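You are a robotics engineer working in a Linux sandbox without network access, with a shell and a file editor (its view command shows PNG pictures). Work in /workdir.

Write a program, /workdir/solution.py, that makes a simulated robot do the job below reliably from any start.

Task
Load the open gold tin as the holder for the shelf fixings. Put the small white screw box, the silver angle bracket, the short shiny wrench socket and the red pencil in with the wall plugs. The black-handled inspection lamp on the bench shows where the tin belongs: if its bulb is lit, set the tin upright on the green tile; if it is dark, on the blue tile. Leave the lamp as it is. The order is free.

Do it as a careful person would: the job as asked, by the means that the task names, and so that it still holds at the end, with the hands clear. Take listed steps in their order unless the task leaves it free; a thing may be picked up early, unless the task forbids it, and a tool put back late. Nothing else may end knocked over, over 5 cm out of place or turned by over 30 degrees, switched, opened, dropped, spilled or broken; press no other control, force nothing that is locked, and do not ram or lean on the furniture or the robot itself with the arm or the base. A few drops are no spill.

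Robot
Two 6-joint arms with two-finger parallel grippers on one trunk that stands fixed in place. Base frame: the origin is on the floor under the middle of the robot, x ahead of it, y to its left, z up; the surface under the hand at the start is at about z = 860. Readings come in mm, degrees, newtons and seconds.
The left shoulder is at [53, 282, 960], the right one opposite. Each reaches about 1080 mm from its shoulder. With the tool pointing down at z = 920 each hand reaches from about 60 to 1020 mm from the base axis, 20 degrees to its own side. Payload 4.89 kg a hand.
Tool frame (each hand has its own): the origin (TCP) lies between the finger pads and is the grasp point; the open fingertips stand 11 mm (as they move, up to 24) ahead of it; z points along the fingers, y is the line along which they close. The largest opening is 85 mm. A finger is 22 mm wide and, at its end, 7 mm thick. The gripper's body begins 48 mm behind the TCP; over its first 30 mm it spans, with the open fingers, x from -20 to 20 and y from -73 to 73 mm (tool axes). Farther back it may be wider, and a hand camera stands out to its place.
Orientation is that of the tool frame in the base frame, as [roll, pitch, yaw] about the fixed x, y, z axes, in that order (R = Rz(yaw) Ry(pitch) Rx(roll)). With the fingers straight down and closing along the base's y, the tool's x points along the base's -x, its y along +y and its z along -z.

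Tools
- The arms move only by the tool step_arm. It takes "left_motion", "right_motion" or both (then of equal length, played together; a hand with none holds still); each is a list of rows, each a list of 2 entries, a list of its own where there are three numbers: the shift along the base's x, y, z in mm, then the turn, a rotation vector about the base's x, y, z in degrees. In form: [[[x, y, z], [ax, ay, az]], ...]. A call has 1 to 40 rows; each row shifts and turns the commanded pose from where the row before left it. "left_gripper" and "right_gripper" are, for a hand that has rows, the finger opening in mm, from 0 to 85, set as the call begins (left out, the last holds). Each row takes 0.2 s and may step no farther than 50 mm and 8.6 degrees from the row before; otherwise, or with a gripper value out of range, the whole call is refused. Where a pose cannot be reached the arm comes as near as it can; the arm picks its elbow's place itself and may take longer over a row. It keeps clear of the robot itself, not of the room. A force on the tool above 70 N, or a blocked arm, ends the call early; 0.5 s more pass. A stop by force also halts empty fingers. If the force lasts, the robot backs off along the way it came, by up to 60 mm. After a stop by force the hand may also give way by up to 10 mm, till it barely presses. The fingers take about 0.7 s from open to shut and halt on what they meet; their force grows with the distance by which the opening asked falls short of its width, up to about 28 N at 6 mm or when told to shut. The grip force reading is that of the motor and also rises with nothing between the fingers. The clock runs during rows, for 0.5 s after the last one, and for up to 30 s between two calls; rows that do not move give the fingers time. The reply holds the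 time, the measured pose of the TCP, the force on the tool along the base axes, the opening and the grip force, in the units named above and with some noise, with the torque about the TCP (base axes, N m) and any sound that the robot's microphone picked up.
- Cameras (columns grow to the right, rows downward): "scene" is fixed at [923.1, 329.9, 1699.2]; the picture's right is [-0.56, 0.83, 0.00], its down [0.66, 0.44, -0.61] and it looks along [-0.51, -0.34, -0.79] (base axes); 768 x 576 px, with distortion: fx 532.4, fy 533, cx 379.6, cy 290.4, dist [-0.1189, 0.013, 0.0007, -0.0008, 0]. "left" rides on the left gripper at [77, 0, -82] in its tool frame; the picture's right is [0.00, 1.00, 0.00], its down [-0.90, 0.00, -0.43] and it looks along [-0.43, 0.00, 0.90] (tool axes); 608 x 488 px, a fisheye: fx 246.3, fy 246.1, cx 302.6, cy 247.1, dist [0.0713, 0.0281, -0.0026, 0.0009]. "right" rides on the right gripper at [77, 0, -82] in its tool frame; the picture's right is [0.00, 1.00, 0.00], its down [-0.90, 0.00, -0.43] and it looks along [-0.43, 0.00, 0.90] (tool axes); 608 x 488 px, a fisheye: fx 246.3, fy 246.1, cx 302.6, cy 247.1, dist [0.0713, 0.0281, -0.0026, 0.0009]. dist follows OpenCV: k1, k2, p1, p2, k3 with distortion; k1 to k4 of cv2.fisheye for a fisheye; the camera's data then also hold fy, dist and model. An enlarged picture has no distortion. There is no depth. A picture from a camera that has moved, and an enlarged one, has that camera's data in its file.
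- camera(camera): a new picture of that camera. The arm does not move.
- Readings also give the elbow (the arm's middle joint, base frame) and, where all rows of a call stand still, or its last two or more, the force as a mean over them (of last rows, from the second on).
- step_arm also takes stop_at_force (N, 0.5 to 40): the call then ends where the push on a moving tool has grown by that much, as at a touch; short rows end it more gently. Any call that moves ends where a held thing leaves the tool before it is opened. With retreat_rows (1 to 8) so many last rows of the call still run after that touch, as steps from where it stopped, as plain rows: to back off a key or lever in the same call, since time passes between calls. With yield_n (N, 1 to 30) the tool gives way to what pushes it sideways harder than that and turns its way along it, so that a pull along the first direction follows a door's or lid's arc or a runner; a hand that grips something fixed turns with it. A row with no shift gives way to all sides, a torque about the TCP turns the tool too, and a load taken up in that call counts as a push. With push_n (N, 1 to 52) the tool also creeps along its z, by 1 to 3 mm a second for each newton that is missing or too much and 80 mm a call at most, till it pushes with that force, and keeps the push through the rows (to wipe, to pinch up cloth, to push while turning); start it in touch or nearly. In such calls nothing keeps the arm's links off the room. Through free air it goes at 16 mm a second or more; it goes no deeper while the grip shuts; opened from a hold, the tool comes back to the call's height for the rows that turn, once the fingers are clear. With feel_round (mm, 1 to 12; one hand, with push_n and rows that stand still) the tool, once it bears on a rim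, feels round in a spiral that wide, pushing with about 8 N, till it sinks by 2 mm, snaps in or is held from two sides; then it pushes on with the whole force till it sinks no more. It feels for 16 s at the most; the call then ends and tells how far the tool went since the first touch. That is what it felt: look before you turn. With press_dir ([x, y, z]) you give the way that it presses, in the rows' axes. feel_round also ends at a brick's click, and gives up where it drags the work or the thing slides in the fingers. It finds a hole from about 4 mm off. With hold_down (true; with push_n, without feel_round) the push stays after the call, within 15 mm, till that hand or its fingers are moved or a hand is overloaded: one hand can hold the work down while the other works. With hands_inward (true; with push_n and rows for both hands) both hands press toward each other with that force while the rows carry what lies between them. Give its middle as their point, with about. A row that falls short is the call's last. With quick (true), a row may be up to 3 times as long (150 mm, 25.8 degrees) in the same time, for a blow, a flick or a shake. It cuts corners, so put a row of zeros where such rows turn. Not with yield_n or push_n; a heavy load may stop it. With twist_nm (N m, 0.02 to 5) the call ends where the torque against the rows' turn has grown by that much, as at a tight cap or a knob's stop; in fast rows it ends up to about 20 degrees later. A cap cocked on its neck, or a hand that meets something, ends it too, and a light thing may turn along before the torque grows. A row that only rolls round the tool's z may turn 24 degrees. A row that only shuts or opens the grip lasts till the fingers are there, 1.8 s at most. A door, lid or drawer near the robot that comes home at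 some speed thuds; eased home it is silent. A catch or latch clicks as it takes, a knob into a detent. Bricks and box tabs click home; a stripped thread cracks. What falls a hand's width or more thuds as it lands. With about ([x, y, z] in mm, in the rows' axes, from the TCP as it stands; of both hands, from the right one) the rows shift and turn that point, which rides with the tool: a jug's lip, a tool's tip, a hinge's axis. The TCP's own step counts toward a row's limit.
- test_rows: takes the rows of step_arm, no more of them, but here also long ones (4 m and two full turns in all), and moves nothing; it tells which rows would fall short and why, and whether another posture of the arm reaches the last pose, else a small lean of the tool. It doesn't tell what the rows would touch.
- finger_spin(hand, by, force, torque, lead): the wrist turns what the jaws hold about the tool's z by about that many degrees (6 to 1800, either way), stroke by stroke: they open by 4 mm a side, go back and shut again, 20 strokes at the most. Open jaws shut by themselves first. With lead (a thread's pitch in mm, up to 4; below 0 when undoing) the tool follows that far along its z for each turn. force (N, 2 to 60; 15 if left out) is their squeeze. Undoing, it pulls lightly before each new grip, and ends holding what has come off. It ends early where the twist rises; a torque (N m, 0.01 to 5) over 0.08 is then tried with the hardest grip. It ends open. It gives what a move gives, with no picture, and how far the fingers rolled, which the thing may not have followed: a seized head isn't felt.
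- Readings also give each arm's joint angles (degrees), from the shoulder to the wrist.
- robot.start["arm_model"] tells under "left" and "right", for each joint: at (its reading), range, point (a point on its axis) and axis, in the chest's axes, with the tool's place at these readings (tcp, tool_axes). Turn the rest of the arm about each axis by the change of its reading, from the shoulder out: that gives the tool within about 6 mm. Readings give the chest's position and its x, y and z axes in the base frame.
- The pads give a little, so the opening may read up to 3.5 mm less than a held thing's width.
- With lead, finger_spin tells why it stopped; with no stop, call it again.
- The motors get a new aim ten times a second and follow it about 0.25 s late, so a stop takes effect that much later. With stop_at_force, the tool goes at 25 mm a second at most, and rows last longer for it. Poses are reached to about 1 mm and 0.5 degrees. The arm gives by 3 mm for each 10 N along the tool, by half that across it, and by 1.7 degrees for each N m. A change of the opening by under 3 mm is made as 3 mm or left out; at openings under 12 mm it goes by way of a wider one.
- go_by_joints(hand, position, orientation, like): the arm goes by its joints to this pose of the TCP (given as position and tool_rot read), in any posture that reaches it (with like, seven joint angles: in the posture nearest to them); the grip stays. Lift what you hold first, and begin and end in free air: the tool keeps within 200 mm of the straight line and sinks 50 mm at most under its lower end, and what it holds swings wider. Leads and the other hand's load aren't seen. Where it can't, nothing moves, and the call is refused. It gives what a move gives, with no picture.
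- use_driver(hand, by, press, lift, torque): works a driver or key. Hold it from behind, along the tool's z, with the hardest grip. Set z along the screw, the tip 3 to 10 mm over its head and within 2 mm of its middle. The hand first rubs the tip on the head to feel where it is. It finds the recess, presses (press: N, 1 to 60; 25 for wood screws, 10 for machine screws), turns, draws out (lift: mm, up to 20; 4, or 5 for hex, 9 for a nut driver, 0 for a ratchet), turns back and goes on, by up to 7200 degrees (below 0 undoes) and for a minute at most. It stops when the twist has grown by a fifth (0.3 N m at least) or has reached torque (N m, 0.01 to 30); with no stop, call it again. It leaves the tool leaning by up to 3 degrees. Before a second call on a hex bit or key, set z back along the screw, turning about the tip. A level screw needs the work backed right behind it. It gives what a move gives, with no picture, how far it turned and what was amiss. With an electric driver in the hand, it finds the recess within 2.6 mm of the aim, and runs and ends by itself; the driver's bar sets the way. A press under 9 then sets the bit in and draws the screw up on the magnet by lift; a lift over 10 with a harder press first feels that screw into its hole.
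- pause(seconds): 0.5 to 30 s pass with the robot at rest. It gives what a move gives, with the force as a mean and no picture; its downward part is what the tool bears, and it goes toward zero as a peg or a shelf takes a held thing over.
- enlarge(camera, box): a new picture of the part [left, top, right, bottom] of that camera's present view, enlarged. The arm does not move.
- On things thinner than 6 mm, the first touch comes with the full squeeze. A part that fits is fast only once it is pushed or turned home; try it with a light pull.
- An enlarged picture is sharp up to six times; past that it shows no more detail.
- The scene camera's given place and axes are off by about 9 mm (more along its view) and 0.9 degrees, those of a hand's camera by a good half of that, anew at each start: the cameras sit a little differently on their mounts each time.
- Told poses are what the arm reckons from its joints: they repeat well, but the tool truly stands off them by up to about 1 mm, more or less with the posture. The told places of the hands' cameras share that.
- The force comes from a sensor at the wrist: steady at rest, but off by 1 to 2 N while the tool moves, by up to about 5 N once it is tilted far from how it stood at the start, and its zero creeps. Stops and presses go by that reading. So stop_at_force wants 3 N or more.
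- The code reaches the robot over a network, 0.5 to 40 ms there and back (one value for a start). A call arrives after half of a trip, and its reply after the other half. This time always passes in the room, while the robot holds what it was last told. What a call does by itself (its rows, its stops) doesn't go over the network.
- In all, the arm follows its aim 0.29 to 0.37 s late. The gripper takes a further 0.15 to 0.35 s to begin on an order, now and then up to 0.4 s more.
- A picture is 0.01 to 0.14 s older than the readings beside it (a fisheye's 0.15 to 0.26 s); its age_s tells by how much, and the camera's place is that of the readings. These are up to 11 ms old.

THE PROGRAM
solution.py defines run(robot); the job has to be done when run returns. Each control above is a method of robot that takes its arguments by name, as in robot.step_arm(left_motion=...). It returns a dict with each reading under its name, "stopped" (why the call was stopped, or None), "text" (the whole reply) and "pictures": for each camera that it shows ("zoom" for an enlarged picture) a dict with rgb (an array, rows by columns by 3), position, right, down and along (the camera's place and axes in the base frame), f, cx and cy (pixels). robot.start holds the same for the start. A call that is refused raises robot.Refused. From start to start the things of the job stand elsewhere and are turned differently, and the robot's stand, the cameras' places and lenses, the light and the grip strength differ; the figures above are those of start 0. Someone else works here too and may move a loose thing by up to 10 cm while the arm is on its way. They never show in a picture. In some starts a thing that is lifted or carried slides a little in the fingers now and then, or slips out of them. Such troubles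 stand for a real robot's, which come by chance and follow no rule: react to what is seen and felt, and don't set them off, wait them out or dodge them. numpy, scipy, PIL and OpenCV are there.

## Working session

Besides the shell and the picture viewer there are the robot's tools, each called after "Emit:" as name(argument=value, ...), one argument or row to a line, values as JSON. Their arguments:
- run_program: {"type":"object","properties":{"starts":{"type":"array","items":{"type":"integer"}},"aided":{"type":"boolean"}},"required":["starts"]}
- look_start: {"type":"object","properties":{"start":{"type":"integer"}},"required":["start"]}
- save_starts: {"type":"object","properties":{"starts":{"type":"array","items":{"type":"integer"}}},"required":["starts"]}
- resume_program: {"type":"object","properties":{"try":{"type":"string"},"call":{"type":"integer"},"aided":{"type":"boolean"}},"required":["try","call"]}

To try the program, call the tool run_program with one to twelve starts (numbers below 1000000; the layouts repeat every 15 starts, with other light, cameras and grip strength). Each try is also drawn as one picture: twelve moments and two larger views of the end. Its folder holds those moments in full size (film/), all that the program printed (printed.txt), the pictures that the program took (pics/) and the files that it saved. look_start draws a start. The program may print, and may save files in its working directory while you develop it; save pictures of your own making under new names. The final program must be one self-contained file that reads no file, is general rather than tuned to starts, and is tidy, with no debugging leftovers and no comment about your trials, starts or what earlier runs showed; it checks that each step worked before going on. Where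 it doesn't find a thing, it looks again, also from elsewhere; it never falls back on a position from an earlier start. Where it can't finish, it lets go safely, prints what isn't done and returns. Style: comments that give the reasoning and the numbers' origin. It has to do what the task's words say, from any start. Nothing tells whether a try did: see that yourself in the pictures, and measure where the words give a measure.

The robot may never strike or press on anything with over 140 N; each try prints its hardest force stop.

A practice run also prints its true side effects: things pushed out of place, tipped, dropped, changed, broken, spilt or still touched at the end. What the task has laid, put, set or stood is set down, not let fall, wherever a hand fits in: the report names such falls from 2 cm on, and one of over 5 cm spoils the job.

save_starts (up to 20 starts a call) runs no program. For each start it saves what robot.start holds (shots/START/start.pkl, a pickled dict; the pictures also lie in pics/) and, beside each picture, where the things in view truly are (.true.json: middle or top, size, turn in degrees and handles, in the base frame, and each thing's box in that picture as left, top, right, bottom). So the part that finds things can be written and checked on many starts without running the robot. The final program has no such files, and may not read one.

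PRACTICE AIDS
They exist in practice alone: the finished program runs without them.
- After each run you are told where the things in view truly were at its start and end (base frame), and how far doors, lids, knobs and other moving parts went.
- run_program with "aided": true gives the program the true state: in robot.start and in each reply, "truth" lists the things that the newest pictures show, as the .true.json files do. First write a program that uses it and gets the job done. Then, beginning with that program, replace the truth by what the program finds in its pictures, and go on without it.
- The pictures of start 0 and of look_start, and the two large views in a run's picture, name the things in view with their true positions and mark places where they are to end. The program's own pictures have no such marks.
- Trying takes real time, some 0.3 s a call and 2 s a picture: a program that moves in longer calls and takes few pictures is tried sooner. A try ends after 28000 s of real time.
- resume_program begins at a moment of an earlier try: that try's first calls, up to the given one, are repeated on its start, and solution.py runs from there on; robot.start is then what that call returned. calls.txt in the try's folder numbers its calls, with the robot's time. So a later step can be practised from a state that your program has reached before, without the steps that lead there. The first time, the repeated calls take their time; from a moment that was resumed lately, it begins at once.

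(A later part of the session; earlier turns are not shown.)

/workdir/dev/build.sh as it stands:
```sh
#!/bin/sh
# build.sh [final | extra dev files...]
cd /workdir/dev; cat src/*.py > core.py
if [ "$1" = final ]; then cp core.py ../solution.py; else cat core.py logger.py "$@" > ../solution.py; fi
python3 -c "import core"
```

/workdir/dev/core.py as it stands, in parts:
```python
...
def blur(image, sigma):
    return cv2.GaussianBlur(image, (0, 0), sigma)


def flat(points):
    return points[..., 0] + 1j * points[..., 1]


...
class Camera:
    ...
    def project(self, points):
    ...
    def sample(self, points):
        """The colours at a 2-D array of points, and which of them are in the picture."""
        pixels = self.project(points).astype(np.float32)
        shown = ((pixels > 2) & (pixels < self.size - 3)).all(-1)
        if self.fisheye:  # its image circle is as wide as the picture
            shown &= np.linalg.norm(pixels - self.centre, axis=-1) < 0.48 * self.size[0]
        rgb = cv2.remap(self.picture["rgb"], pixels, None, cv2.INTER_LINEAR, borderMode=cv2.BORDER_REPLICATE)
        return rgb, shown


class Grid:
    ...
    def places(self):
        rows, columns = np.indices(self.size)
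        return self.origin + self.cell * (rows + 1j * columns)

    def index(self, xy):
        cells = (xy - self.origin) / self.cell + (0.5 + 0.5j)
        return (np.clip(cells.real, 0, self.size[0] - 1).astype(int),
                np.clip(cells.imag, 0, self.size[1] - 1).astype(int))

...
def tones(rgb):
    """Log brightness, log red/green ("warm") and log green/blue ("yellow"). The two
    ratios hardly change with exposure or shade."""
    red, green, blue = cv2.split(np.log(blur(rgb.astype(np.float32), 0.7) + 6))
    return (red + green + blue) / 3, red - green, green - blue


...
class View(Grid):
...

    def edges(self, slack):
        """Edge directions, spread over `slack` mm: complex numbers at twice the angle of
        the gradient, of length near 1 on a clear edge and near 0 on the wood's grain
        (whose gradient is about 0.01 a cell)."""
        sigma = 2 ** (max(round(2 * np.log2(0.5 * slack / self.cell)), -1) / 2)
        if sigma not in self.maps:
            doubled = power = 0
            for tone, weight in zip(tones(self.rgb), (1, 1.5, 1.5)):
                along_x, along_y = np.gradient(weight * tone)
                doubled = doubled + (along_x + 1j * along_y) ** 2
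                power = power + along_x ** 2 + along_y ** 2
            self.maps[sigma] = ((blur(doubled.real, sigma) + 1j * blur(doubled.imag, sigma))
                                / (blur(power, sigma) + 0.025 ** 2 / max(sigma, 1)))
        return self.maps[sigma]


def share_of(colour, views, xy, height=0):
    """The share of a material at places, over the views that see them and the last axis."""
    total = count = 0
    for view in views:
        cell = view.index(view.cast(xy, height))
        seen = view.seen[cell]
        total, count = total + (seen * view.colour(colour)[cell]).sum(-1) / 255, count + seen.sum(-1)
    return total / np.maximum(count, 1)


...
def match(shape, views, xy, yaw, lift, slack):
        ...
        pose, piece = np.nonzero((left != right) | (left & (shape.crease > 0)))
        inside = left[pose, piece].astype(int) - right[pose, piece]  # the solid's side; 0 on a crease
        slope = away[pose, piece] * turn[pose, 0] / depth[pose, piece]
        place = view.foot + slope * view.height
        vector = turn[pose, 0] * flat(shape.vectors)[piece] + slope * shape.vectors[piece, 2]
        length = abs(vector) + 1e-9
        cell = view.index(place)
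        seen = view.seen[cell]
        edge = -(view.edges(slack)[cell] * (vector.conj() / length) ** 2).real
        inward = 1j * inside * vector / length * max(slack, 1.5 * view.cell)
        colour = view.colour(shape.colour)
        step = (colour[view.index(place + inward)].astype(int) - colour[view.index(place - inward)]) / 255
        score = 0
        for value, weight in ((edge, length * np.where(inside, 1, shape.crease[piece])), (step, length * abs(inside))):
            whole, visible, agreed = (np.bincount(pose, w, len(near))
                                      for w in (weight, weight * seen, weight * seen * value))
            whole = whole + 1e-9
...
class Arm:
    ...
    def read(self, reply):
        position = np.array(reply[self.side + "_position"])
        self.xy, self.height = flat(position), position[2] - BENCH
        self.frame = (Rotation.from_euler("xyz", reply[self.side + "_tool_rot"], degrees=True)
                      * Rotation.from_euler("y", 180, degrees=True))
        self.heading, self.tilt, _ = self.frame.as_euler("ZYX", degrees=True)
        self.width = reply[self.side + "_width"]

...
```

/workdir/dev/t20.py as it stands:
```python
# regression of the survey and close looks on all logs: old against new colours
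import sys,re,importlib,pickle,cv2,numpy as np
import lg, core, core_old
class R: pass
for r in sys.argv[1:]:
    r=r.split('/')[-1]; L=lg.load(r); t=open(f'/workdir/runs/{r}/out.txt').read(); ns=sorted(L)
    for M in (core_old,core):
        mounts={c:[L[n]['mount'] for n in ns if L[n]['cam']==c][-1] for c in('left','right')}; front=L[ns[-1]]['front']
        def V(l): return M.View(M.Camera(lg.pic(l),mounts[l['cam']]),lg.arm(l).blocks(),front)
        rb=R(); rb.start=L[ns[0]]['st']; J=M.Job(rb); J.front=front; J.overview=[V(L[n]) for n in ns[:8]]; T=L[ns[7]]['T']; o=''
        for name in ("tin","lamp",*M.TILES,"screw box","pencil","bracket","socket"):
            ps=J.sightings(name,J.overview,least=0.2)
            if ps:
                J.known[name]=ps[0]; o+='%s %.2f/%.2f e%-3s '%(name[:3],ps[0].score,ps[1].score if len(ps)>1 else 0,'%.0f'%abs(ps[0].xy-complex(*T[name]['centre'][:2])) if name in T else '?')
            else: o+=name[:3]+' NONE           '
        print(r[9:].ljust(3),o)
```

Emit:
run_program(
  starts=[305,319,322,323,300,301,306,309,313,314],
  aided=true,
)

```text
start 305: the program ran to its end; ended at 343 s after 154 calls; force stops 0; side effects: none; picture: runs/014_start305/film.png
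truly, at the start (base frame, mm): screw box middle [488.0, -15.0, 886.0], turned 57.0 degrees; toffee tin middle [322.0, -78.0, 899.0], turned 93.0 degrees; angle bracket middle [301.0, -367.0, 880.0], turned 27.0 degrees; 20 mm wrench socket middle [381.0, 86.0, 878.0], turned -159.0 degrees; carpenter's pencil middle [434.0, 214.0, 863.0], turned -173.0 degrees; wall tile middle [490.0, -270.0, 863.0], turned -180.0 degrees; stud finder button middle [592.0, 240.0, 891.0], slid to -0.0 (shut 0.0, open 3.0); levelling wedge middle [610.0, 95.0, 868.0], turned -180.0 degrees; stud finder middle [600.0, 240.0, 874.0], turned -90.0 degrees; wall tile middle [390.0, 330.0, 863.0], turned -180.0 degrees; damp meter button middle [592.0, 340.0, 891.0], slid to -0.0 (shut 0.0, open 3.0); wall plug middle [327.0, -38.0, 868.0], turned 31.0 degrees; wall plug middle [338.0, -57.0, 868.0], turned 31.0 degrees; damp meter middle [596.0, 340.0, 874.0], turned -90.0 degrees; wall plug middle [350.0, -76.0, 868.0], turned 31.0 degrees; small vinyl tile middle [616.0, -470.0, 867.0], turned -176.0 degrees
truly, at the end (base frame, mm): screw box middle [531.0, -250.0, 904.0], turned 105.0 degrees; toffee tin middle [492.0, -271.0, 906.0], turned 93.0 degrees; angle bracket middle [471.0, -215.0, 891.0], turned 110.0 degrees; 20 mm wrench socket middle [510.0, -329.0, 889.0], turned 120.0 degrees; carpenter's pencil middle [490.0, -256.0, 874.0], turned -152.0 degrees; wall tile middle [490.0, -270.0, 863.0], turned -180.0 degrees; battery release catch middle [620.0, 580.0, 996.0], turned to -0.0 degrees (shut 0.0, open 12.0); battery pack middle [620.0, 620.0, 994.0], turned -90.0 degrees; sander switch middle [576.0, 620.0, 920.0], turned to -0.0 degrees (shut 0.0, open 50.0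); wall tile middle [390.0, 330.0, 863.0], turned -180.0 degrees; laser measure button middle [592.0, 440.0, 891.0], slid to -0.0 (shut 0.0, open 3.0); wall plug middle [484.0, -302.0, 875.0], turned 40.0 degrees; laser measure middle [600.0, 440.0, 874.0], turned -90.0 degrees; wall plug middle [478.0, -285.0, 875.0], turned 23.0 degrees; damp meter button middle [592.0, 340.0, 891.0], slid to -0.0 (shut 0.0, open 3.0); small vinyl tile middle [616.0, -470.0, 867.0], turned -176.0 degrees
truly, parts that move: stud finder button slides from 0 (shut) to 3 (open) mm: -0 at the start, -0 to -0 on the way, -0 at the end; damp meter button slides from 0 (shut) to 3 (open) mm: -0 at the start, -0 to -0 on the way, -0 at the end; roller wheel turns from 0 (shut) to 360 (open) degrees: 0 at the start, 0 to 0 on the way, 0 at the end; board screw 2 slides from 0 (shut) to 20 (open) mm: 0 at the start, 0 to 0 on the way, 0 at the end; board screw 3 slides from 0 (shut) to 20 (open) mm: 0 at the start, 0 to 0 on the way, 0 at the end; board screw 1 slides from 0 (shut) to 20 (open) mm: 0 at the start, 0 to 0 on the way, 0 at the end; board screw 4 slides from 0 (shut) to 20 (open) mm: 0 at the start, 0 to 0 on the way, 0 at the end; battery release catch turns from 0 (shut) to 12 (open) degrees: -0 at the start, -0 to -0 on the way, -0 at the end
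The lamp is lit: the tin belongs on the green tile.
screw box: it is not where it was.
tin: it slipped out of the fingers.
Done: the loaded tin stands on the green tile.

start 319: the program ran to its end; ended at 283 s after 138 calls; force stops 0; side effects: none; picture: runs/014_start319/film.png
truly, at the start (base frame, mm): screw box middle [496.0, 266.0, 886.0], turned 165.0 degrees; toffee tin middle [473.0, 51.0, 899.0], turned 37.0 degrees; angle bracket middle [330.0, -43.0, 880.0], turned -96.0 degrees; 20 mm wrench socket middle [343.0, 215.0, 878.0], turned 53.0 degrees; carpenter's pencil middle [805.0, 267.0, 863.0], turned 76.0 degrees; wall tile middle [427.0, -200.0, 863.0], turned 3.0 degrees; stud finder button middle [642.0, 340.0, 891.0], slid to -0.0 (shut 0.0, open 3.0); stud finder middle [650.0, 340.0, 874.0], turned -90.0 degrees; levelling wedge middle [660.0, 195.0, 868.0], turned -180.0 degrees; wall plug middle [463.0, 90.0, 868.0], turned -25.0 degrees; wall tile middle [440.0, 430.0, 863.0], turned -180.0 degrees; wall plug middle [509.0, 69.0, 868.0], turned -25.0 degrees; damp meter button middle [642.0, 440.0, 891.0], slid to -0.0 (shut 0.0, open 3.0); wall plug middle [454.0, 70.0, 868.0], turned -25.0 degrees; wall plug middle [500.0, 49.0, 868.0], turned -25.0 degrees; wall plug middle [445.0, 50.0, 868.0], turned -25.0 degrees
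truly, at the end (base frame, mm): screw box middle [449.0, -156.0, 906.0], turned -133.0 degrees; toffee tin middle [428.0, -199.0, 906.0], turned 38.0 degrees; angle bracket middle [373.0, -188.0, 891.0], turned -127.0 degrees; 20 mm wrench socket middle [471.0, -229.0, 892.0], turned 38.0 degrees; carpenter's pencil middle [415.0, -193.0, 887.0], turned 75.0 degrees; wall tile middle [427.0, -200.0, 863.0], turned 3.0 degrees; wall tile middle [440.0, 430.0, 863.0], turned -180.0 degrees; damp meter button middle [642.0, 440.0, 891.0], slid to -0.0 (shut 0.0, open 3.0); laser measure button middle [642.0, 540.0, 891.0], slid to -0.0 (shut 0.0, open 3.0); roller wheel middle [585.0, -630.0, 881.0], turned to 0.0 degrees (shut 0.0, open 360.0); wall plug middle [437.0, -241.0, 875.0], turned -24.0 degrees; battery release catch middle [670.0, 680.0, 996.0], turned to -0.0 degrees (shut 0.0, open 12.0); damp meter middle [646.0, 440.0, 874.0], turned -90.0 degrees; laser measure middle [650.0, 540.0, 874.0], turned -90.0 degrees; wall plug middle [391.0, -221.0, 875.0], turned -24.0 degrees; stud finder button middle [642.0, 340.0, 891.0], slid to -0.0 (shut 0.0, open 3.0)
truly, parts that move: stud finder button slides from 0 (shut) to 3 (open) mm: -0 at the start, -0 to -0 on the way, -0 at the end; damp meter button slides from 0 (shut) to 3 (open) mm: -0 at the start, -0 to -0 on the way, -0 at the end; roller wheel turns from 0 (shut) to 360 (open) degrees: 0 at the start, 0 to 0 on the way, 0 at the end; board screw 4 slides from 0 (shut) to 20 (open) mm: 0 at the start, 0 to 0 on the way, 0 at the end; board screw 3 slides from 0 (shut) to 20 (open) mm: 0 at the start, 0 to 0 on the way, 0 at the end; board screw 2 slides from 0 (shut) to 20 (open) mm: 0 at the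 start, 0 to 0 on the way, 0 at the end; board screw 1 slides from 0 (shut) to 20 (open) mm: 0 at the start, 0 to 0 on the way, 0 at the end; laser measure button slides from 0 (shut) to 3 (open) mm: -0 at the start, -0 to -0 on the way, -0 at the end
The lamp is lit: the tin belongs on the green tile.
screw box: it is not where it was.
Done: the loaded tin stands on the green tile.

start 322: the program ran to its end; ended at 360 s after 163 calls; force stops 0; side effects: none; picture: runs/014_start322/film.png
truly, at the start (base frame, mm): screw box middle [467.0, 273.0, 886.0], turned -31.0 degrees; toffee tin middle [330.0, 105.0, 899.0], turned -103.0 degrees; angle bracket middle [330.0, -158.0, 880.0], turned 140.0 degrees; 20 mm wrench socket middle [332.0, 295.0, 878.0], turned 81.0 degrees; carpenter's pencil middle [755.0, 172.0, 863.0], turned 102.0 degrees; wall tile middle [454.0, -172.0, 863.0], turned 179.0 degrees; stud finder button middle [592.0, 340.0, 891.0], slid to -0.0 (shut 0.0, open 3.0); stud finder middle [600.0, 340.0, 874.0], turned -90.0 degrees; damp meter button middle [592.0, 440.0, 891.0], slid to -0.0 (shut 0.0, open 3.0); wall tile middle [390.0, 430.0, 863.0], turned -180.0 degrees; levelling wedge middle [610.0, 195.0, 868.0], turned -180.0 degrees; damp meter middle [596.0, 440.0, 874.0], turned -90.0 degrees; wall plug middle [345.0, 145.0, 868.0], turned -165.0 degrees; wall plug middle [351.0, 124.0, 868.0], turned -165.0 degrees; wall plug middle [362.0, 81.0, 868.0], turned -165.0 degrees; wall plug middle [357.0, 103.0, 868.0], turned -165.0 degrees
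truly, at the end (base frame, mm): screw box middle [435.0, -160.0, 912.0], turned -87.0 degrees; toffee tin middle [454.0, -173.0, 906.0], turned -102.0 degrees; angle bracket middle [398.0, -202.0, 880.0], turned 177.0 degrees; 20 mm wrench socket middle [513.0, -178.0, 893.0], turned 96.0 degrees; carpenter's pencil middle [452.0, -171.0, 882.0], turned 119.0 degrees; wall tile middle [454.0, -172.0, 863.0], turned 179.0 degrees; wall tile middle [390.0, 430.0, 863.0], turned -180.0 degrees; damp meter button middle [592.0, 440.0, 891.0], slid to -0.0 (shut 0.0, open 3.0); laser measure button middle [592.0, 540.0, 891.0], slid to -0.0 (shut 0.0, open 3.0); battery release catch middle [620.0, 680.0, 996.0], turned to -0.0 degrees (shut 0.0, open 12.0); roller wheel middle [535.0, -630.0, 881.0], turned to 0.0 degrees (shut 0.0, open 360.0); damp meter middle [596.0, 440.0, 874.0], turned -90.0 degrees; laser measure middle [600.0, 540.0, 874.0], turned -90.0 degrees; stud finder button middle [592.0, 340.0, 891.0], slid to -0.0 (shut 0.0, open 3.0); battery pack middle [620.0, 720.0, 994.0], turned -90.0 degrees; small vinyl tile middle [616.0, -370.0, 867.0], turned -176.0 degrees
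truly, parts that move: stud finder button slides from 0 (shut) to 3 (open) mm: -0 at the start, -0 to -0 on the way, -0 at the end; damp meter button slides from 0 (shut) to 3 (open) mm: -0 at the start, -0 to -0 on the way, -0 at the end; roller wheel turns from 0 (shut) to 360 (open) degrees: 0 at the start, 0 to 0 on the way, 0 at the end; board screw 4 slides from 0 (shut) to 20 (open) mm: 0 at the start, 0 to 0 on the way, 0 at the end; board screw 3 slides from 0 (shut) to 20 (open) mm: 0 at the start, 0 to 0 on the way, 0 at the end; board screw 2 slides from 0 (shut) to 20 (open) mm: 0 at the start, 0 to 0 on the way, 0 at the end; board screw 1 slides from 0 (shut) to 20 (open) mm: 0 at the start, 0 to 0 on the way, 0 at the end; board screw 8 slides from 0 (shut) to 20 (open) mm: 20 at the start, 20 to 20 on the way, 20 at the end
The lamp is lit: the tin belongs on the green tile.
pencil: the fingers did not close on it.
Done: the loaded tin stands on the green tile.

start 323: the program ran to its end; ended at 336 s after 177 calls; force stops 0; side effects: none; picture: runs/014_start323/film.png
truly, at the start (base frame, mm): screw box middle [412.0, 217.0, 886.0], turned -49.0 degrees; toffee tin middle [532.0, -14.0, 899.0], turned 67.0 degrees; angle bracket middle [474.0, -335.0, 880.0], turned 5.0 degrees; 20 mm wrench socket middle [353.0, -19.0, 878.0], turned 67.0 degrees; carpenter's pencil middle [771.0, 208.0, 863.0], turned -77.0 degrees; wall tile middle [540.0, -220.0, 863.0], turned -180.0 degrees; stud finder button middle [642.0, 290.0, 891.0], slid to -0.0 (shut 0.0, open 3.0); levelling wedge middle [660.0, 145.0, 868.0], turned -180.0 degrees; stud finder middle [650.0, 290.0, 874.0], turned -90.0 degrees; damp meter button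 middle [642.0, 390.0, 891.0], slid to -0.0 (shut 0.0, open 3.0); wall plug middle [554.0, 20.0, 868.0], turned 5.0 degrees; wall plug middle [504.0, 15.0, 868.0], turned 5.0 degrees; wall tile middle [440.0, 380.0, 863.0], turned -180.0 degrees; wall plug middle [556.0, -2.0, 868.0], turned 5.0 degrees; damp meter middle [646.0, 390.0, 874.0], turned -90.0 degrees; wall plug middle [506.0, -7.0, 868.0], turned 5.0 degrees
truly, at the end (base frame, mm): screw box middle [513.0, -249.0, 905.0], turned -152.0 degrees; toffee tin middle [539.0, -221.0, 906.0], turned 53.0 degrees; angle bracket middle [614.0, -231.0, 880.0], turned -53.0 degrees; 20 mm wrench socket middle [500.0, -182.0, 889.0], turned 45.0 degrees; carpenter's pencil middle [555.0, -239.0, 879.0], turned -143.0 degrees; wall tile middle [540.0, -220.0, 863.0], turned -180.0 degrees; wall tile middle [440.0, 380.0, 863.0], turned -180.0 degrees; battery release catch middle [670.0, 630.0, 996.0], turned to -0.0 degrees (shut 0.0, open 12.0); laser measure button middle [642.0, 490.0, 891.0], slid to -0.0 (shut 0.0, open 3.0); battery pack middle [670.0, 670.0, 994.0], turned -90.0 degrees; damp meter button middle [642.0, 390.0, 891.0], slid to -0.0 (shut 0.0, open 3.0); laser measure middle [650.0, 490.0, 874.0], turned -90.0 degrees; sander switch middle [626.0, 670.0, 920.0], turned to -0.0 degrees (shut 0.0, open 50.0); damp meter middle [646.0, 390.0, 874.0], turned -90.0 degrees; roller wheel middle [585.0, -680.0, 881.0], turned to 0.0 degrees (shut 0.0, open 360.0); wall plug middle [560.0, -266.0, 875.0], turned 3.0 degrees
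truly, parts that move: stud finder button slides from 0 (shut) to 3 (open) mm: -0 at the start, -0 to -0 on the way, -0 at the end; damp meter button slides from 0 (shut) to 3 (open) mm: -0 at the start, -0 to -0 on the way, -0 at the end; board screw 3 slides from 0 (shut) to 20 (open) mm: 0 at the start, 0 to 0 on the way, 0 at the end; board screw 2 slides from 0 (shut) to 20 (open) mm: 0 at the start, 0 to 0 on the way, 0 at the end; board screw 4 slides from 0 (shut) to 20 (open) mm: 0 at the start, 0 to 0 on the way, 0 at the end; board screw 1 slides from 0 (shut) to 20 (open) mm: 0 at the start, 0 to 0 on the way, 0 at the end; battery gauge button slides from 0 (shut) to 3 (open) mm: -0 at the start, -0 to -0 on the way, -0 at the end; battery release catch turns from 0 (shut) to 12 (open) degrees: -0 at the start, -0 to -0 on the way, -0 at the end
The lamp is lit: the tin belongs on the green tile.
tin: it slipped out of the fingers.
tin: it is not where it was.
Done: the loaded tin stands on the green tile.

start 300: the program ran to its end; ended at 295 s after 138 calls; force stops 0; side effects: none; picture: runs/014_start300/film.png
truly, at the start (base frame, mm): screw box middle [361.0, 50.0, 886.0], turned 142.0 degrees; toffee tin middle [535.0, 27.0, 899.0], turned 174.0 degrees; angle bracket middle [406.0, -60.0, 880.0], turned 90.0 degrees; 20 mm wrench socket middle [411.0, 120.0, 878.0], turned -110.0 degrees; carpenter's pencil middle [650.0, 205.0, 863.0], turned -175.0 degrees; wall tile middle [394.0, -288.0, 863.0], turned 137.0 degrees; stud finder button middle [642.0, 290.0, 891.0], slid to -0.0 (shut 0.0, open 3.0); stud finder middle [650.0, 290.0, 874.0], turned -90.0 degrees; damp meter button middle [642.0, 390.0,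 891.0], slid to -0.0 (shut 0.0, open 3.0); levelling wedge middle [660.0, 145.0, 868.0], turned -180.0 degrees; damp meter middle [646.0, 390.0, 874.0], turned -90.0 degrees; wall tile middle [440.0, 380.0, 863.0], turned -180.0 degrees; wall plug middle [558.0, 63.0, 868.0], turned 112.0 degrees; wall plug middle [537.0, 55.0, 868.0], turned 112.0 degrees; wall plug middle [517.0, 47.0, 868.0], turned 112.0 degrees; wall plug middle [496.0, 38.0, 868.0], turned 112.0 degrees
truly, at the end (base frame, mm): screw box middle [410.0, -273.0, 908.0], turned 155.0 degrees; toffee tin middle [395.0, -289.0, 906.0], turned 174.0 degrees; angle bracket middle [359.0, -250.0, 880.0], turned 56.0 degrees; 20 mm wrench socket middle [458.0, -293.0, 883.0], turned -13.0 degrees; carpenter's pencil middle [405.0, -294.0, 881.0], turned -145.0 degrees; wall tile middle [394.0, -288.0, 863.0], turned 137.0 degrees; wall tile middle [440.0, 380.0, 863.0], turned -180.0 degrees; wall plug middle [430.0, -326.0, 875.0], turned 99.0 degrees; wall plug middle [375.0, -323.0, 875.0], turned 111.0 degrees; wall plug middle [396.0, -321.0, 875.0], turned 112.0 degrees; wall plug middle [443.0, -318.0, 875.0], turned 118.0 degrees; wall plug middle [350.0, -280.0, 875.0], turned 131.0 degrees; wall plug middle [380.0, -268.0, 875.0], turned 104.0 degrees; laser measure button middle [642.0, 490.0, 891.0], slid to -0.0 (shut 0.0, open 3.0); damp meter button middle [642.0, 390.0, 891.0], slid to -0.0 (shut 0.0, open 3.0); laser measure middle [650.0, 490.0, 874.0], turned -90.0 degrees
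truly, parts that move: stud finder button slides from 0 (shut) to 3 (open) mm: -0 at the start, -0 to -0 on the way, -0 at the end; damp meter button slides from 0 (shut) to 3 (open) mm: -0 at the start, -0 to -0 on the way, -0 at the end; board screw 3 slides from 0 (shut) to 20 (open) mm: 0 at the start, 0 to 0 on the way, 0 at the end; board screw 4 slides from 0 (shut) to 20 (open) mm: 0 at the start, 0 to 0 on the way, 0 at the end; board screw 2 slides from 0 (shut) to 20 (open) mm: 0 at the start, 0 to 0 on the way, 0 at the end; board screw 1 slides from 0 (shut) to 20 (open) mm: 0 at the start, 0 to 0 on the way, 0 at the end; laser measure button slides from 0 (shut) to 3 (open) mm: -0 at the start, -0 to -0 on the way, -0 at the end; roller wheel turns from 0 (shut) to 360 (open) degrees: 0 at the start, 0 to 0 on the way, 0 at the end
The lamp is lit: the tin belongs on the green tile.
Done: the loaded tin stands on the green tile.

start 301: the program did not end by itself; ended at 125 s after 53 calls; force stops 0; side effects: none; picture: runs/014_start301/film.png
truly, at the start (base frame, mm): screw box middle [527.0, 223.0, 886.0], turned 27.0 degrees; toffee tin middle [489.0, 57.0, 899.0], turned 13.0 degrees; angle bracket middle [382.0, -255.0, 880.0], turned -30.0 degrees; 20 mm wrench socket middle [347.0, 130.0, 878.0], turned 76.0 degrees; carpenter's pencil middle [691.0, 42.0, 863.0], turned -88.0 degrees; wall tile middle [559.0, -173.0, 863.0], turned -177.0 degrees; stud finder button middle [642.0, 290.0, 891.0], slid to -0.0 (shut 0.0, open 3.0); wall plug middle [496.0, 96.0, 868.0], turned -49.0 degrees; stud finder middle [650.0, 290.0, 874.0], turned -90.0 degrees; damp meter button middle [642.0, 390.0, 891.0], slid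 to -0.0 (shut 0.0, open 3.0); wall plug middle [480.0, 82.0, 868.0], turned -49.0 degrees; wall tile middle [440.0, 380.0, 863.0], turned -180.0 degrees; wall plug middle [463.0, 68.0, 868.0], turned -49.0 degrees; levelling wedge middle [660.0, 145.0, 868.0], turned -180.0 degrees; wall plug middle [529.0, 59.0, 868.0], turned -49.0 degrees; damp meter middle [646.0, 390.0, 874.0], turned -90.0 degrees
truly, at the end (base frame, mm): screw box middle [527.0, 223.0, 886.0], turned 27.0 degrees; toffee tin middle [489.0, 57.0, 899.0], turned 13.0 degrees; angle bracket middle [382.0, -255.0, 880.0], turned -30.0 degrees; 20 mm wrench socket middle [347.0, 130.0, 878.0], turned 76.0 degrees; carpenter's pencil middle [489.0, 55.0, 875.0], turned -122.0 degrees; wall tile middle [559.0, -173.0, 863.0], turned -177.0 degrees; wall plug middle [479.0, 15.0, 868.0], turned -49.0 degrees; wall tile middle [440.0, 380.0, 863.0], turned -180.0 degrees; wall plug middle [496.0, 30.0, 868.0], turned -49.0 degrees; wall plug middle [447.0, 53.0, 868.0], turned -49.0 degrees; wall plug middle [513.0, 44.0, 868.0], turned -49.0 degrees; wall plug middle [463.0, 68.0, 868.0], turned -49.0 degrees; battery release catch middle [670.0, 630.0, 996.0], turned to -0.0 degrees (shut 0.0, open 12.0); laser measure button middle [642.0, 490.0, 891.0], slid to -0.0 (shut 0.0, open 3.0); wall plug middle [529.0, 59.0, 868.0], turned -49.0 degrees; small vinyl tile middle [666.0, -420.0, 867.0], turned -176.0 degrees
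truly, parts that move: stud finder button slides from 0 (shut) to 3 (open) mm: -0 at the start, -0 to -0 on the way, -0 at the end; damp meter button slides from 0 (shut) to 3 (open) mm: -0 at the start, -0 to -0 on the way, -0 at the end; board screw 3 slides from 0 (shut) to 20 (open) mm: 0 at the start, 0 to 0 on the way, 0 at the end; board screw 4 slides from 0 (shut) to 20 (open) mm: 0 at the start, 0 to 0 on the way, 0 at the end; board screw 2 slides from 0 (shut) to 20 (open) mm: 0 at the start, 0 to 0 on the way, 0 at the end; board screw 1 slides from 0 (shut) to 20 (open) mm: 0 at the start, 0 to 0 on the way, 0 at the end; battery release catch turns from 0 (shut) to 12 (open) degrees: -0 at the start, -0 to -0 on the way, -0 at the end; laser measure button slides from 0 (shut) to 3 (open) mm: -0 at the start, -0 to -0 on the way, -0 at the end

start 306: the program ran to its end; ended at 306 s after 150 calls; force stops 0; side effects: none; picture: runs/014_start306/film.png
truly, at the start (base frame, mm): screw box middle [384.0, 273.0, 886.0], turned 7.0 degrees; toffee tin middle [452.0, 102.0, 899.0], turned -180.0 degrees; angle bracket middle [470.0, -309.0, 880.0], turned -24.0 degrees; 20 mm wrench socket middle [319.0, 159.0, 878.0], turned -150.0 degrees; carpenter's pencil middle [690.0, 261.0, 863.0], turned 4.0 degrees; wall tile middle [426.0, -143.0, 863.0], turned -47.0 degrees; stud finder button middle [642.0, 340.0, 891.0], slid to -0.0 (shut 0.0, open 3.0); stud finder middle [650.0, 340.0, 874.0], turned -90.0 degrees; damp meter button middle [642.0, 440.0, 891.0], slid to -0.0 (shut 0.0, open 3.0); damp meter middle [646.0, 440.0, 874.0], turned -90.0 degrees; wall plug middle [436.0, 65.0, 868.0], turned 118.0 degrees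; wall plug middle [455.0, 75.0, 868.0], turned 118.0 degrees; levelling wedge middle [660.0, 195.0, 868.0], turned -180.0 degrees; wall plug middle [475.0, 86.0, 868.0], turned 118.0 degrees; wall plug middle [494.0, 96.0, 868.0], turned 118.0 degrees; laser measure button middle [642.0, 540.0, 891.0], slid to -0.0 (shut 0.0, open 3.0)
truly, at the end (base frame, mm): screw box middle [438.0, -183.0, 905.0], turned 14.0 degrees; toffee tin middle [426.0, -143.0, 906.0], turned -180.0 degrees; angle bracket middle [491.0, -161.0, 883.0], turned -55.0 degrees; 20 mm wrench socket middle [374.0, -142.0, 889.0], turned -150.0 degrees; carpenter's pencil middle [421.0, -138.0, 882.0], turned 47.0 degrees; wall tile middle [426.0, -143.0, 863.0], turned -47.0 degrees; wall tile middle [440.0, 430.0, 863.0], turned -180.0 degrees; damp meter button middle [642.0, 440.0, 891.0], slid to -0.0 (shut 0.0, open 3.0); laser measure button middle [642.0, 540.0, 891.0], slid to -0.0 (shut 0.0, open 3.0); roller wheel middle [585.0, -630.0, 881.0], turned to 0.0 degrees (shut 0.0, open 360.0); battery release catch middle [670.0, 680.0, 996.0], turned to -0.0 degrees (shut 0.0, open 12.0); damp meter middle [646.0, 440.0, 874.0], turned -90.0 degrees; laser measure middle [650.0, 540.0, 874.0], turned -90.0 degrees; stud finder button middle [642.0, 340.0, 891.0], slid to -0.0 (shut 0.0, open 3.0); battery pack middle [670.0, 720.0, 994.0], turned -90.0 degrees; sander switch middle [626.0, 720.0, 920.0], turned to -0.0 degrees (shut 0.0, open 50.0)
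truly, parts that move: stud finder button slides from 0 (shut) to 3 (open) mm: -0 at the start, -0 to -0 on the way, -0 at the end; damp meter button slides from 0 (shut) to 3 (open) mm: -0 at the start, -0 to -0 on the way, -0 at the end; laser measure button slides from 0 (shut) to 3 (open) mm: -0 at the start, -0 to -0 on the way, -0 at the end; roller wheel turns from 0 (shut) to 360 (open) degrees: 0 at the start, 0 to 0 on the way, 0 at the end; board screw 1 slides from 0 (shut) to 20 (open) mm: 0 at the start, 0 to 0 on the way, 0 at the end; board screw 2 slides from 0 (shut) to 20 (open) mm: 0 at the start, 0 to 0 on the way, 0 at the end; board screw 4 slides from 0 (shut) to 20 (open) mm: 0 at the start, 0 to 0 on the way, 0 at the end; board screw 3 slides from 0 (shut) to 20 (open) mm: 0 at the start, 0 to 0 on the way, 0 at the end
The lamp is lit: the tin belongs on the green tile.
pencil: it slipped out of the fingers.
pencil: it fell into the tin.
Done: the loaded tin stands on the green tile.

start 309: the program ran to its end; ended at 295 s after 140 calls; force stops 0; side effects: none; picture: runs/014_start309/film.png
truly, at the start (base frame, mm): screw box middle [431.0, 238.0, 886.0], turned 139.0 degrees; toffee tin middle [427.0, 28.0, 899.0], turned 81.0 degrees; angle bracket middle [499.0, -132.0, 880.0], turned -82.0 degrees; 20 mm wrench socket middle [524.0, 165.0, 878.0], turned -127.0 degrees; carpenter's pencil middle [634.0, 175.0, 863.0], turned -1.0 degrees; wall tile middle [394.0, -292.0, 863.0], turned 157.0 degrees; stud finder button middle [592.0, 290.0, 891.0], slid to -0.0 (shut 0.0, open 3.0); damp meter button middle [592.0, 390.0, 891.0], slid to -0.0 (shut 0.0, open 3.0); stud finder middle [600.0, 290.0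, 874.0], turned -90.0 degrees; damp meter middle [596.0, 390.0, 874.0], turned -90.0 degrees; wall plug middle [415.0, -13.0, 868.0], turned 19.0 degrees; wall plug middle [462.0, 4.0, 868.0], turned 19.0 degrees; wall plug middle [408.0, 8.0, 868.0], turned 19.0 degrees; wall plug middle [455.0, 24.0, 868.0], turned 19.0 degrees; wall plug middle [400.0, 29.0, 868.0], turned 19.0 degrees; levelling wedge middle [610.0, 145.0, 868.0], turned -180.0 degrees
truly, at the end (base frame, mm): screw box middle [349.0, -299.0, 908.0], turned -176.0 degrees; toffee tin middle [395.0, -291.0, 906.0], turned 81.0 degrees; angle bracket middle [410.0, -346.0, 891.0], turned -86.0 degrees; 20 mm wrench socket middle [384.0, -248.0, 892.0], turned 167.0 degrees; carpenter's pencil middle [393.0, -289.0, 882.0], turned 34.0 degrees; wall tile middle [394.0, -292.0, 863.0], turned 157.0 degrees; wall tile middle [390.0, 380.0, 863.0], turned -180.0 degrees; battery release catch middle [620.0, 630.0, 996.0], turned to -0.0 degrees (shut 0.0, open 12.0); wall plug middle [378.0, -332.0, 875.0], turned 11.0 degrees; wall plug middle [430.0, -315.0, 875.0], turned 19.0 degrees; laser measure button middle [592.0, 490.0, 891.0], slid to -0.0 (shut 0.0, open 3.0); wall plug middle [376.0, -311.0, 876.0], turned 18.0 degrees; battery pack middle [620.0, 670.0, 994.0], turned -90.0 degrees; wall plug middle [423.0, -295.0, 875.0], turned 19.0 degrees; damp meter button middle [592.0, 390.0, 891.0], slid to -0.0 (shut 0.0, open 3.0); wall plug middle [368.0, -290.0, 875.0], turned 19.0 degrees
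truly, parts that move: stud finder button slides from 0 (shut) to 3 (open) mm: -0 at the start, -0 to -0 on the way, -0 at the end; damp meter button slides from 0 (shut) to 3 (open) mm: -0 at the start, -0 to -0 on the way, -0 at the end; laser measure button slides from 0 (shut) to 3 (open) mm: -0 at the start, -0 to -0 on the way, -0 at the end; roller wheel turns from 0 (shut) to 360 (open) degrees: 0 at the start, 0 to 0 on the way, 0 at the end; board screw 3 slides from 0 (shut) to 20 (open) mm: 0 at the start, 0 to 0 on the way, 0 at the end; board screw 4 slides from 0 (shut) to 20 (open) mm: 0 at the start, 0 to 0 on the way, 0 at the end; board screw 2 slides from 0 (shut) to 20 (open) mm: 0 at the start, 0 to 0 on the way, 0 at the end; board screw 1 slides from 0 (shut) to 20 (open) mm: 0 at the start, 0 to 0 on the way, 0 at the end
The lamp is lit: the tin belongs on the green tile.
pencil: the fingers did not close on it.
Done: the loaded tin stands on the green tile.

start 313: the program ran to its end; ended at 305 s after 143 calls; force stops 0; side effects: none; picture: runs/014_start313/film.png
truly, at the start (base frame, mm): screw box middle [426.0, 181.0, 886.0], turned -8.0 degrees; toffee tin middle [547.0, -11.0, 899.0], turned -2.0 degrees; angle bracket middle [518.0, -147.0, 880.0], turned -58.0 degrees; 20 mm wrench socket middle [551.0, 272.0, 878.0], turned 148.0 degrees; carpenter's pencil middle [737.0, 199.0, 863.0], turned -13.0 degrees; wall tile middle [377.0, -324.0, 863.0], turned -119.0 degrees; stud finder button middle [642.0, 290.0, 891.0], slid to -0.0 (shut 0.0, open 3.0); wall tile middle [440.0, 380.0, 863.0], turned -180.0 degrees; damp meter button middle [642.0, 390.0, 891.0], slid to -0.0 (shut 0.0, open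 3.0); stud finder middle [650.0, 290.0, 874.0], turned -90.0 degrees; damp meter middle [646.0, 390.0, 874.0], turned -90.0 degrees; levelling wedge middle [660.0, 145.0, 868.0], turned -180.0 degrees; wall plug middle [527.0, -49.0, 868.0], turned -64.0 degrees; wall plug middle [505.0, -4.0, 868.0], turned -64.0 degrees; wall plug middle [547.0, -39.0, 868.0], turned -64.0 degrees; wall plug middle [525.0, 6.0, 868.0], turned -64.0 degrees
truly, at the end (base frame, mm): screw box middle [343.0, -304.0, 910.0], turned -44.0 degrees; toffee tin middle [377.0, -325.0, 906.0], turned -2.0 degrees; angle bracket middle [337.0, -373.0, 891.0], turned -61.0 degrees; 20 mm wrench socket middle [428.0, -301.0, 883.0], turned 126.0 degrees; carpenter's pencil middle [375.0, -329.0, 884.0], turned -44.0 degrees; wall tile middle [377.0, -324.0, 863.0], turned -119.0 degrees; wall plug middle [358.0, -363.0, 875.0], turned -64.0 degrees; wall plug middle [377.0, -353.0, 875.0], turned -64.0 degrees; wall tile middle [440.0, 380.0, 863.0], turned -180.0 degrees; wall plug middle [415.0, -335.0, 875.0], turned -64.0 degrees; wall plug middle [335.0, -318.0, 875.0], turned -64.0 degrees; wall plug middle [375.0, -299.0, 875.0], turned -64.0 degrees; wall plug middle [394.0, -289.0, 875.0], turned -65.0 degrees; battery release catch middle [670.0, 630.0, 996.0], turned to -0.0 degrees (shut 0.0, open 12.0); laser measure button middle [642.0, 490.0, 891.0], slid to -0.0 (shut 0.0, open 3.0); battery pack middle [670.0, 670.0, 994.0], turned -90.0 degrees
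truly, parts that move: stud finder button slides from 0 (shut) to 3 (open) mm: -0 at the start, -0 to -0 on the way, -0 at the end; damp meter button slides from 0 (shut) to 3 (open) mm: -0 at the start, -0 to -0 on the way, -0 at the end; roller wheel turns from 0 (shut) to 360 (open) degrees: 0 at the start, 0 to 0 on the way, 0 at the end; board screw 3 slides from 0 (shut) to 20 (open) mm: 0 at the start, 0 to 0 on the way, 0 at the end; board screw 4 slides from 0 (shut) to 20 (open) mm: 0 at the start, 0 to 0 on the way, 0 at the end; board screw 2 slides from 0 (shut) to 20 (open) mm: 0 at the start, 0 to 0 on the way, 0 at the end; board screw 1 slides from 0 (shut) to 20 (open) mm: 0 at the start, 0 to 0 on the way, 0 at the end; battery gauge button slides from 0 (shut) to 3 (open) mm: -0 at the start, -0 to -0 on the way, -0 at the end
The lamp is lit: the tin belongs on the green tile.
pencil: the fingers did not close on it.
Done: the loaded tin stands on the green tile.

start 314: the program ran to its end; ended at 267 s after 130 calls; force stops 0; side effects: none; picture: runs/014_start314/film.png
truly, at the start (base frame, mm): screw box middle [394.0, 146.0, 886.0], turned -168.0 degrees; toffee tin middle [403.0, -48.0, 899.0], turned 118.0 degrees; angle bracket middle [350.0, -404.0, 880.0], turned -174.0 degrees; 20 mm wrench socket middle [280.0, 109.0, 878.0], turned -113.0 degrees; carpenter's pencil middle [686.0, 24.0, 863.0], turned -173.0 degrees; wall tile middle [490.0, -270.0, 863.0], turned -180.0 degrees; wall plug middle [391.0, -10.0, 868.0], turned 56.0 degrees; wall plug middle [409.0, -22.0, 868.0], turned 56.0 degrees; wall plug middle [427.0, -34.0, 868.0], turned 56.0 degrees; wall plug middle [363.0, -51.0, 868.0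], turned 56.0 degrees; small vinyl tile middle [616.0, -470.0, 867.0], turned -176.0 degrees; wall plug middle [446.0, -47.0, 868.0], turned 56.0 degrees; wall plug middle [381.0, -63.0, 868.0], turned 56.0 degrees; small vinyl tile middle [618.0, -470.0, 864.0], turned -178.0 degrees; inspection lamp middle [820.0, -290.0, 989.0], turned -180.0 degrees; wall plug middle [399.0, -76.0, 868.0], turned 56.0 degrees
truly, at the end (base frame, mm): screw box middle [471.0, -237.0, 908.0], turned -133.0 degrees; toffee tin middle [491.0, -270.0, 906.0], turned 118.0 degrees; angle bracket middle [436.0, -293.0, 888.0], turned -138.0 degrees; 20 mm wrench socket middle [541.0, -244.0, 892.0], turned -76.0 degrees; carpenter's pencil middle [491.0, -269.0, 883.0], turned 166.0 degrees; wall tile middle [490.0, -270.0, 863.0], turned -180.0 degrees; wall tile middle [390.0, 330.0, 863.0], turned -180.0 degrees; wall plug middle [505.0, -310.0, 875.0], turned 56.0 degrees; wall plug middle [487.0, -298.0, 875.0], turned 56.0 degrees; laser measure middle [600.0, 440.0, 874.0], turned -90.0 degrees; wall plug middle [470.0, -286.0, 875.0], turned 58.0 degrees; wall plug middle [451.0, -274.0, 875.0], turned 60.0 degrees; damp meter button middle [592.0, 340.0, 891.0], slid to -0.0 (shut 0.0, open 3.0); small vinyl tile middle [616.0, -470.0, 867.0], turned -176.0 degrees; small vinyl tile middle [618.0, -470.0, 864.0], turned -178.0 degrees; small vinyl tile middle [620.0, -470.0, 861.0], turned 180.0 degrees
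truly, parts that move: roller wheel turns from 0 (shut) to 360 (open) degrees: 0 at the start, 0 to 0 on the way, 0 at the end; board screw 2 slides from 0 (shut) to 20 (open) mm: 0 at the start, 0 to 0 on the way, 0 at the end; board screw 3 slides from 0 (shut) to 20 (open) mm: 0 at the start, 0 to 0 on the way, 0 at the end; board screw 4 slides from 0 (shut) to 20 (open) mm: 0 at the start, 0 to 0 on the way, 0 at the end; stud finder button slides from 0 (shut) to 3 (open) mm: -0 at the start, -0 to -0 on the way, -0 at the end; damp meter button slides from 0 (shut) to 3 (open) mm: -0 at the start, -0 to -0 on the way, -0 at the end; battery release catch turns from 0 (shut) to 12 (open) degrees: -0 at the start, -0 to -0 on the way, -0 at the end; drill trigger slides from 0 (shut) to 7 (open) mm: -0 at the start, -0 to -0 on the way, -0 at the end
The lamp is lit: the tin belongs on the green tile.
Done: the loaded tin stands on the green tile.
```

```bash
cd /workdir/runs/014_start301; ls -la --time-style=full-iso . | head -20; echo; cat printed.txt | tail; echo ---; tail -4 calls.txt | cut -c1-250; echo ---; tail -12 out.txt | cut -c1-200; ls --time-style=full-iso -l pics | tail -4; free -m; cat /sys/fs/cgroup/memory.max /sys/fs/cgroup/memory.events /sys/fs/cgroup/memory.peak 2>/dev/null; df -h /workdir /tmp; du -sh /workdir/runs; ls -d --time-style=full-iso -l ../014*
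```

```text
total 1620
drwxr-xr-x  4 agent agent    4096 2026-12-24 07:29:19.438123346 +0000 .
drwxr-xr-x 52 agent agent    4096 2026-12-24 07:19:15.658094482 +0000 ..
-rw-r--r--  1 agent agent     958 1970-01-01 00:00:00.000000000 +0000 calls.txt
drwxr-xr-x  2 agent agent    4096 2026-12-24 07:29:19.418123345 +0000 film
-rw-r--r--  1 agent agent 1545216 1970-01-01 00:00:00.000000000 +0000 film.png
-rw-r--r--  1 agent agent    4572 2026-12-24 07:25:50.394113353 +0000 out.txt
drwxr-xr-x  2 agent agent    4096 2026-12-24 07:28:59.286122383 +0000 pics
-rw-r--r--  1 agent agent       0 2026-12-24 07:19:16.046094500 +0000 printed.txt
-rw-r--r--  1 agent agent   79082 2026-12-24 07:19:15.678059142 +0000 solution.py

---
50 99.8 s enlarge
51 122.4 s step_arm
52 125.0 s step_arm
53 125.0 s camera
---
  newcomer(.) -> 486,52 0s
    #47 97s l 399.5,478.1 z290.6 h-0 F[0.4, -0.3, 0.0] w84.8 g0   
    #48 100s r 414.5,-255.4 z185.0 h0 F[0.4, -0.4, -0.5] w85.1 g0   
    #49 pic right
  sightings(bracket) -> [<bracket 384,-255 y329 l0 s0.78 E1.5/-1/t0> <bracket 334,-307 y237 l0 s0.27 E70.8/-93/t0>] 0s
    #50 pic zoom
  sightings(bracket) -> [<bracket 384,-255 y330 l0 s0.89 E1.5/0/t0>] 0s
  sightings(socket) -> [] 0s
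  plan_grasp(<bracket 384,-255 y330 l0 s0.89 E1.5/0/t0>) -> G(367,-246 h60 z40 o26 t0) 0s
    #51 122s r 366.5,-246.2 z150.0 h60 F[0.4, 0.1, 0.9] w50.6 g0   
    #52 125s r 367.5,-245.6 z114.4 h60 F[0.4, -0.8, 0.8] w49.9 g0   
    #53 pic right
-rw-r--r-- 1 agent agent    194 1970-01-01 00:00:00.000000000 +0000 063_zoom.json
-rw-r--r-- 1 agent agent 394074 1970-01-01 00:00:00.000000000 +0000 063_zoom.png
-rw-r--r-- 1 agent agent    273 1970-01-01 00:00:00.000000000 +0000 067_right.json
-rw-r--r-- 1 agent agent 381069 1970-01-01 00:00:00.000000000 +0000 067_right.png
               total        used        free      shared  buff/cache   available
Mem:            3984         331        3500          13         376        3652
Swap:              0           0           0
Filesystem      Size  Used Avail Use% Mounted on
/dev/vda        252G  4.5G   77G   6% /
/dev/vda        252G  4.5G   77G   6% /
2.9G	/workdir/runs
drwxr-xr-x 4 agent agent 4096 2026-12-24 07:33:49.878136275 +0000 ../014_start300
drwxr-xr-x 4 agent agent 4096 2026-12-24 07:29:19.438123346 +0000 ../014_start301
drwxr-xr-x 4 agent agent 4096 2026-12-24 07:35:55.634142287 +0000 ../014_start305
drwxr-xr-x 4 agent agent 4096 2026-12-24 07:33:45.246136054 +0000 ../014_start306
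drwxr-xr-x 4 agent agent 4096 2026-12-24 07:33:17.526134728 +0000 ../014_start309
drwxr-xr-x 4 agent agent 4096 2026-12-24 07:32:22.442132095 +0000 ../014_start313
drwxr-xr-x 4 agent agent 4096 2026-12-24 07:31:44.838130297 +0000 ../014_start314
drwxr-xr-x 4 agent agent 4096 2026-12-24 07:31:52.098130644 +0000 ../014_start319
drwxr-xr-x 4 agent agent 4096 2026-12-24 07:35:20.398140602 +0000 ../014_start322
drwxr-xr-x 4 agent agent 4096 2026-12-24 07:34:29.922138189 +0000 ../014_start323
```

```bash
cd /workdir/dev; cp core.py core_old.py; python3 - <<'E'
p='src/1_vision.py'; s=open(p).read()
a=s.index("    def edges(self, slack):"); b=s.index("def share_of(")
s=s[:a]+'''    def edges(self, cells, slack):
        """Edge directions at these cells, spread over `slack` mm: complex numbers at twice
        the angle of the gradient, of length near 1 on a clear edge and near 0 on the
        wood's grain (whose gradient is about 0.01 a cell)."""
        sigma = 2 ** (max(round(2 * np.log2(0.5 * slack / self.cell)), -1) / 2)
        if sigma not in self.maps:
            doubled = power = 0
            for tone, weight in zip(tones(self.rgb), (1, 1.5, 1.5)):
                along_x, along_y = np.gradient(weight * tone)
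                doubled = doubled + (along_x + 1j * along_y) ** 2
                power = power + along_x ** 2 + along_y ** 2
            scale = 127 / (blur(power, sigma) + 0.025 ** 2 / max(sigma, 1))  # kept as bytes, to save memory
            self.maps[sigma] = np.dstack([np.rint(scale * blur(part, sigma)).astype(np.int8)
                                          for part in (doubled.real, doubled.imag)])
        return flat(self.maps[sigma][cells]) / 127


'''+s[b:]
s=s.replace('''        rows, columns = np.indices(self.size)
        return self.origin + self.cell * (rows + 1j * columns)
''','''        rows, columns = np.indices(self.size, sparse=True)
        return self.origin + self.cell * rows + 1j * self.cell * columns
''')
s=s.replace('''        pixels = self.project(points).astype(np.float32)
        shown''','''        pixels = np.vstack([self.project(strip).astype(np.float32) for strip in np.array_split(points, 8)])
        shown''')
open(p,'w').write(s)
p='src/2_shapes.py'; s=open(p).read()
s=s.replace("view.edges(slack)[cell]","view.edges(cell, slack)")
open(p,'w').write(s)
E
grep -n "edges(" src/*; ./build.sh; python3 t27.py 014_start300 | grep -v gold; python3 t20.py ../runs/014_start30[0569] ../runs/014_start32*
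```

```text
src/1_vision.py:240:    def edges(self, cells, slack):
src/2_shapes.py:177:        edge = -(view.edges(cell, slack) * (vector.conj() / length) ** 2).real
views                  held   23 peak   63  hwm/anon [179, 101] 0.6s
(740, 740)
calibrate              held   23 peak   80  hwm/anon [198, 106] 1.9s
front                  held   61 peak   99  hwm/anon [215, 119] 0.3s
tin                    held   86 peak  117  hwm/anon [241, 181] 1.4s
lamp                   held   87 peak  119  hwm/anon [241, 181] 0.1s
green tile             held   87 peak   97  hwm/anon [241, 181] 0.6s
blue tile              held   87 peak   97  hwm/anon [241, 181] 0.4s
screw box              held   87 peak   98  hwm/anon [241, 181] 0.8s
pencil                 held   87 peak   98  hwm/anon [241, 181] 0.6s
bracket                held   94 peak  126  hwm/anon [253, 167] 1.0s
socket                 held   94 peak  125  hwm/anon [253, 192] 0.4s
clutter                held   98 peak  114  hwm/anon [253, 192] 0.0s
grasp                  held   98 peak  100  hwm/anon [253, 192] 0.2s
retreat                held   98 peak  105  hwm/anon [253, 192] 0.0s
place                  held   98 peak  126  hwm/anon [260, 200] 0.2s
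covered                held   98 peak  104  hwm/anon [261, 200] 0.2s
upset                  held   98 peak  120  hwm/anon [261, 200] 2.8s
300 tin 0.70/0.00 e1   lam 0.64/0.00 e6   gre 0.91/0.00 e0   blu 0.98/0.00 e2   scr 0.79/0.32 e1   pen 0.90/0.00 e2   bra 0.60/0.26 e2   soc 0.66/0.32 e1   
300 tin 0.70/0.00 e1   lam 0.64/0.00 e6   gre 0.91/0.00 e0   blu 0.98/0.00 e2   scr 0.79/0.32 e1   pen 0.90/0.00 e2   bra 0.60/0.26 e2   soc 0.66/0.32 e1   
305 tin 0.64/0.00 e2   lam 0.62/0.00 e4   gre 0.81/0.00 e0   blu 0.93/0.00 e1   scr 0.68/0.00 e0   pen 0.90/0.00 e0   bra 0.82/0.22 e1   soc 0.69/0.20 e1   
305 tin 0.64/0.00 e2   lam 0.62/0.00 e4   gre 0.81/0.00 e0   blu 0.93/0.00 e1   scr 0.68/0.00 e0   pen 0.90/0.00 e0   bra 0.82/0.22 e1   soc 0.69/0.20 e1   
306 tin 0.71/0.00 e1   lam 0.60/0.00 e3   gre 0.80/0.00 e1   blu 0.91/0.00 e2   scr 0.83/0.00 e1   pen 0.89/0.00 e1   bra 0.63/0.29 e1   soc 0.61/0.33 e1   
306 tin 0.71/0.00 e1   lam 0.60/0.00 e2   gre 0.80/0.00 e1   blu 0.91/0.00 e2   scr 0.83/0.00 e1   pen 0.89/0.00 e1   bra 0.63/0.29 e1   soc 0.61/0.33 e1   
309 tin 0.66/0.00 e1   lam 0.63/0.46 e3   gre 0.96/0.00 e1   blu 0.95/0.00 e1   scr 0.81/0.34 e1   pen 0.91/0.00 e1   bra 0.67/0.23 e1   soc 0.67/0.00 e1   
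309 tin 0.66/0.00 e1   lam 0.63/0.46 e3   gre 0.96/0.00 e1   blu 0.95/0.00 e1   scr 0.81/0.34 e1   pen 0.91/0.00 e1   bra 0.67/0.23 e1   soc 0.67/0.00 e1   
322 tin 0.74/0.00 e1   lam 0.60/0.43 e2   gre 0.86/0.00 e0   blu 0.90/0.00 e1   scr 0.88/0.00 e1   pen 0.72/0.00 e1   bra 0.66/0.29 e1   soc 0.65/0.33 e1   
322 tin 0.74/0.00 e1   lam 0.60/0.43 e2   gre 0.86/0.00 e0   blu 0.90/0.00 e1   scr 0.88/0.00 e1   pen 0.72/0.00 e1   bra 0.66/0.29 e1   soc 0.65/0.33 e1   
323 tin 0.61/0.00 e2   lam 0.70/0.00 e3   gre 0.83/0.00 e1   blu 0.89/0.00 e2   scr 0.88/0.35 e0   pen 0.66/0.00 e3   bra 0.74/0.22 e1   soc 0.62/0.00 e0   
323 tin 0.61/0.00 e2   lam 0.70/0.00 e3   gre 0.83/0.00 e1   blu 0.89/0.00 e2   scr 0.88/0.35 e0   pen 0.66/0.00 e3   bra 0.74/0.22 e1   soc 0.62/0.00 e0   
```

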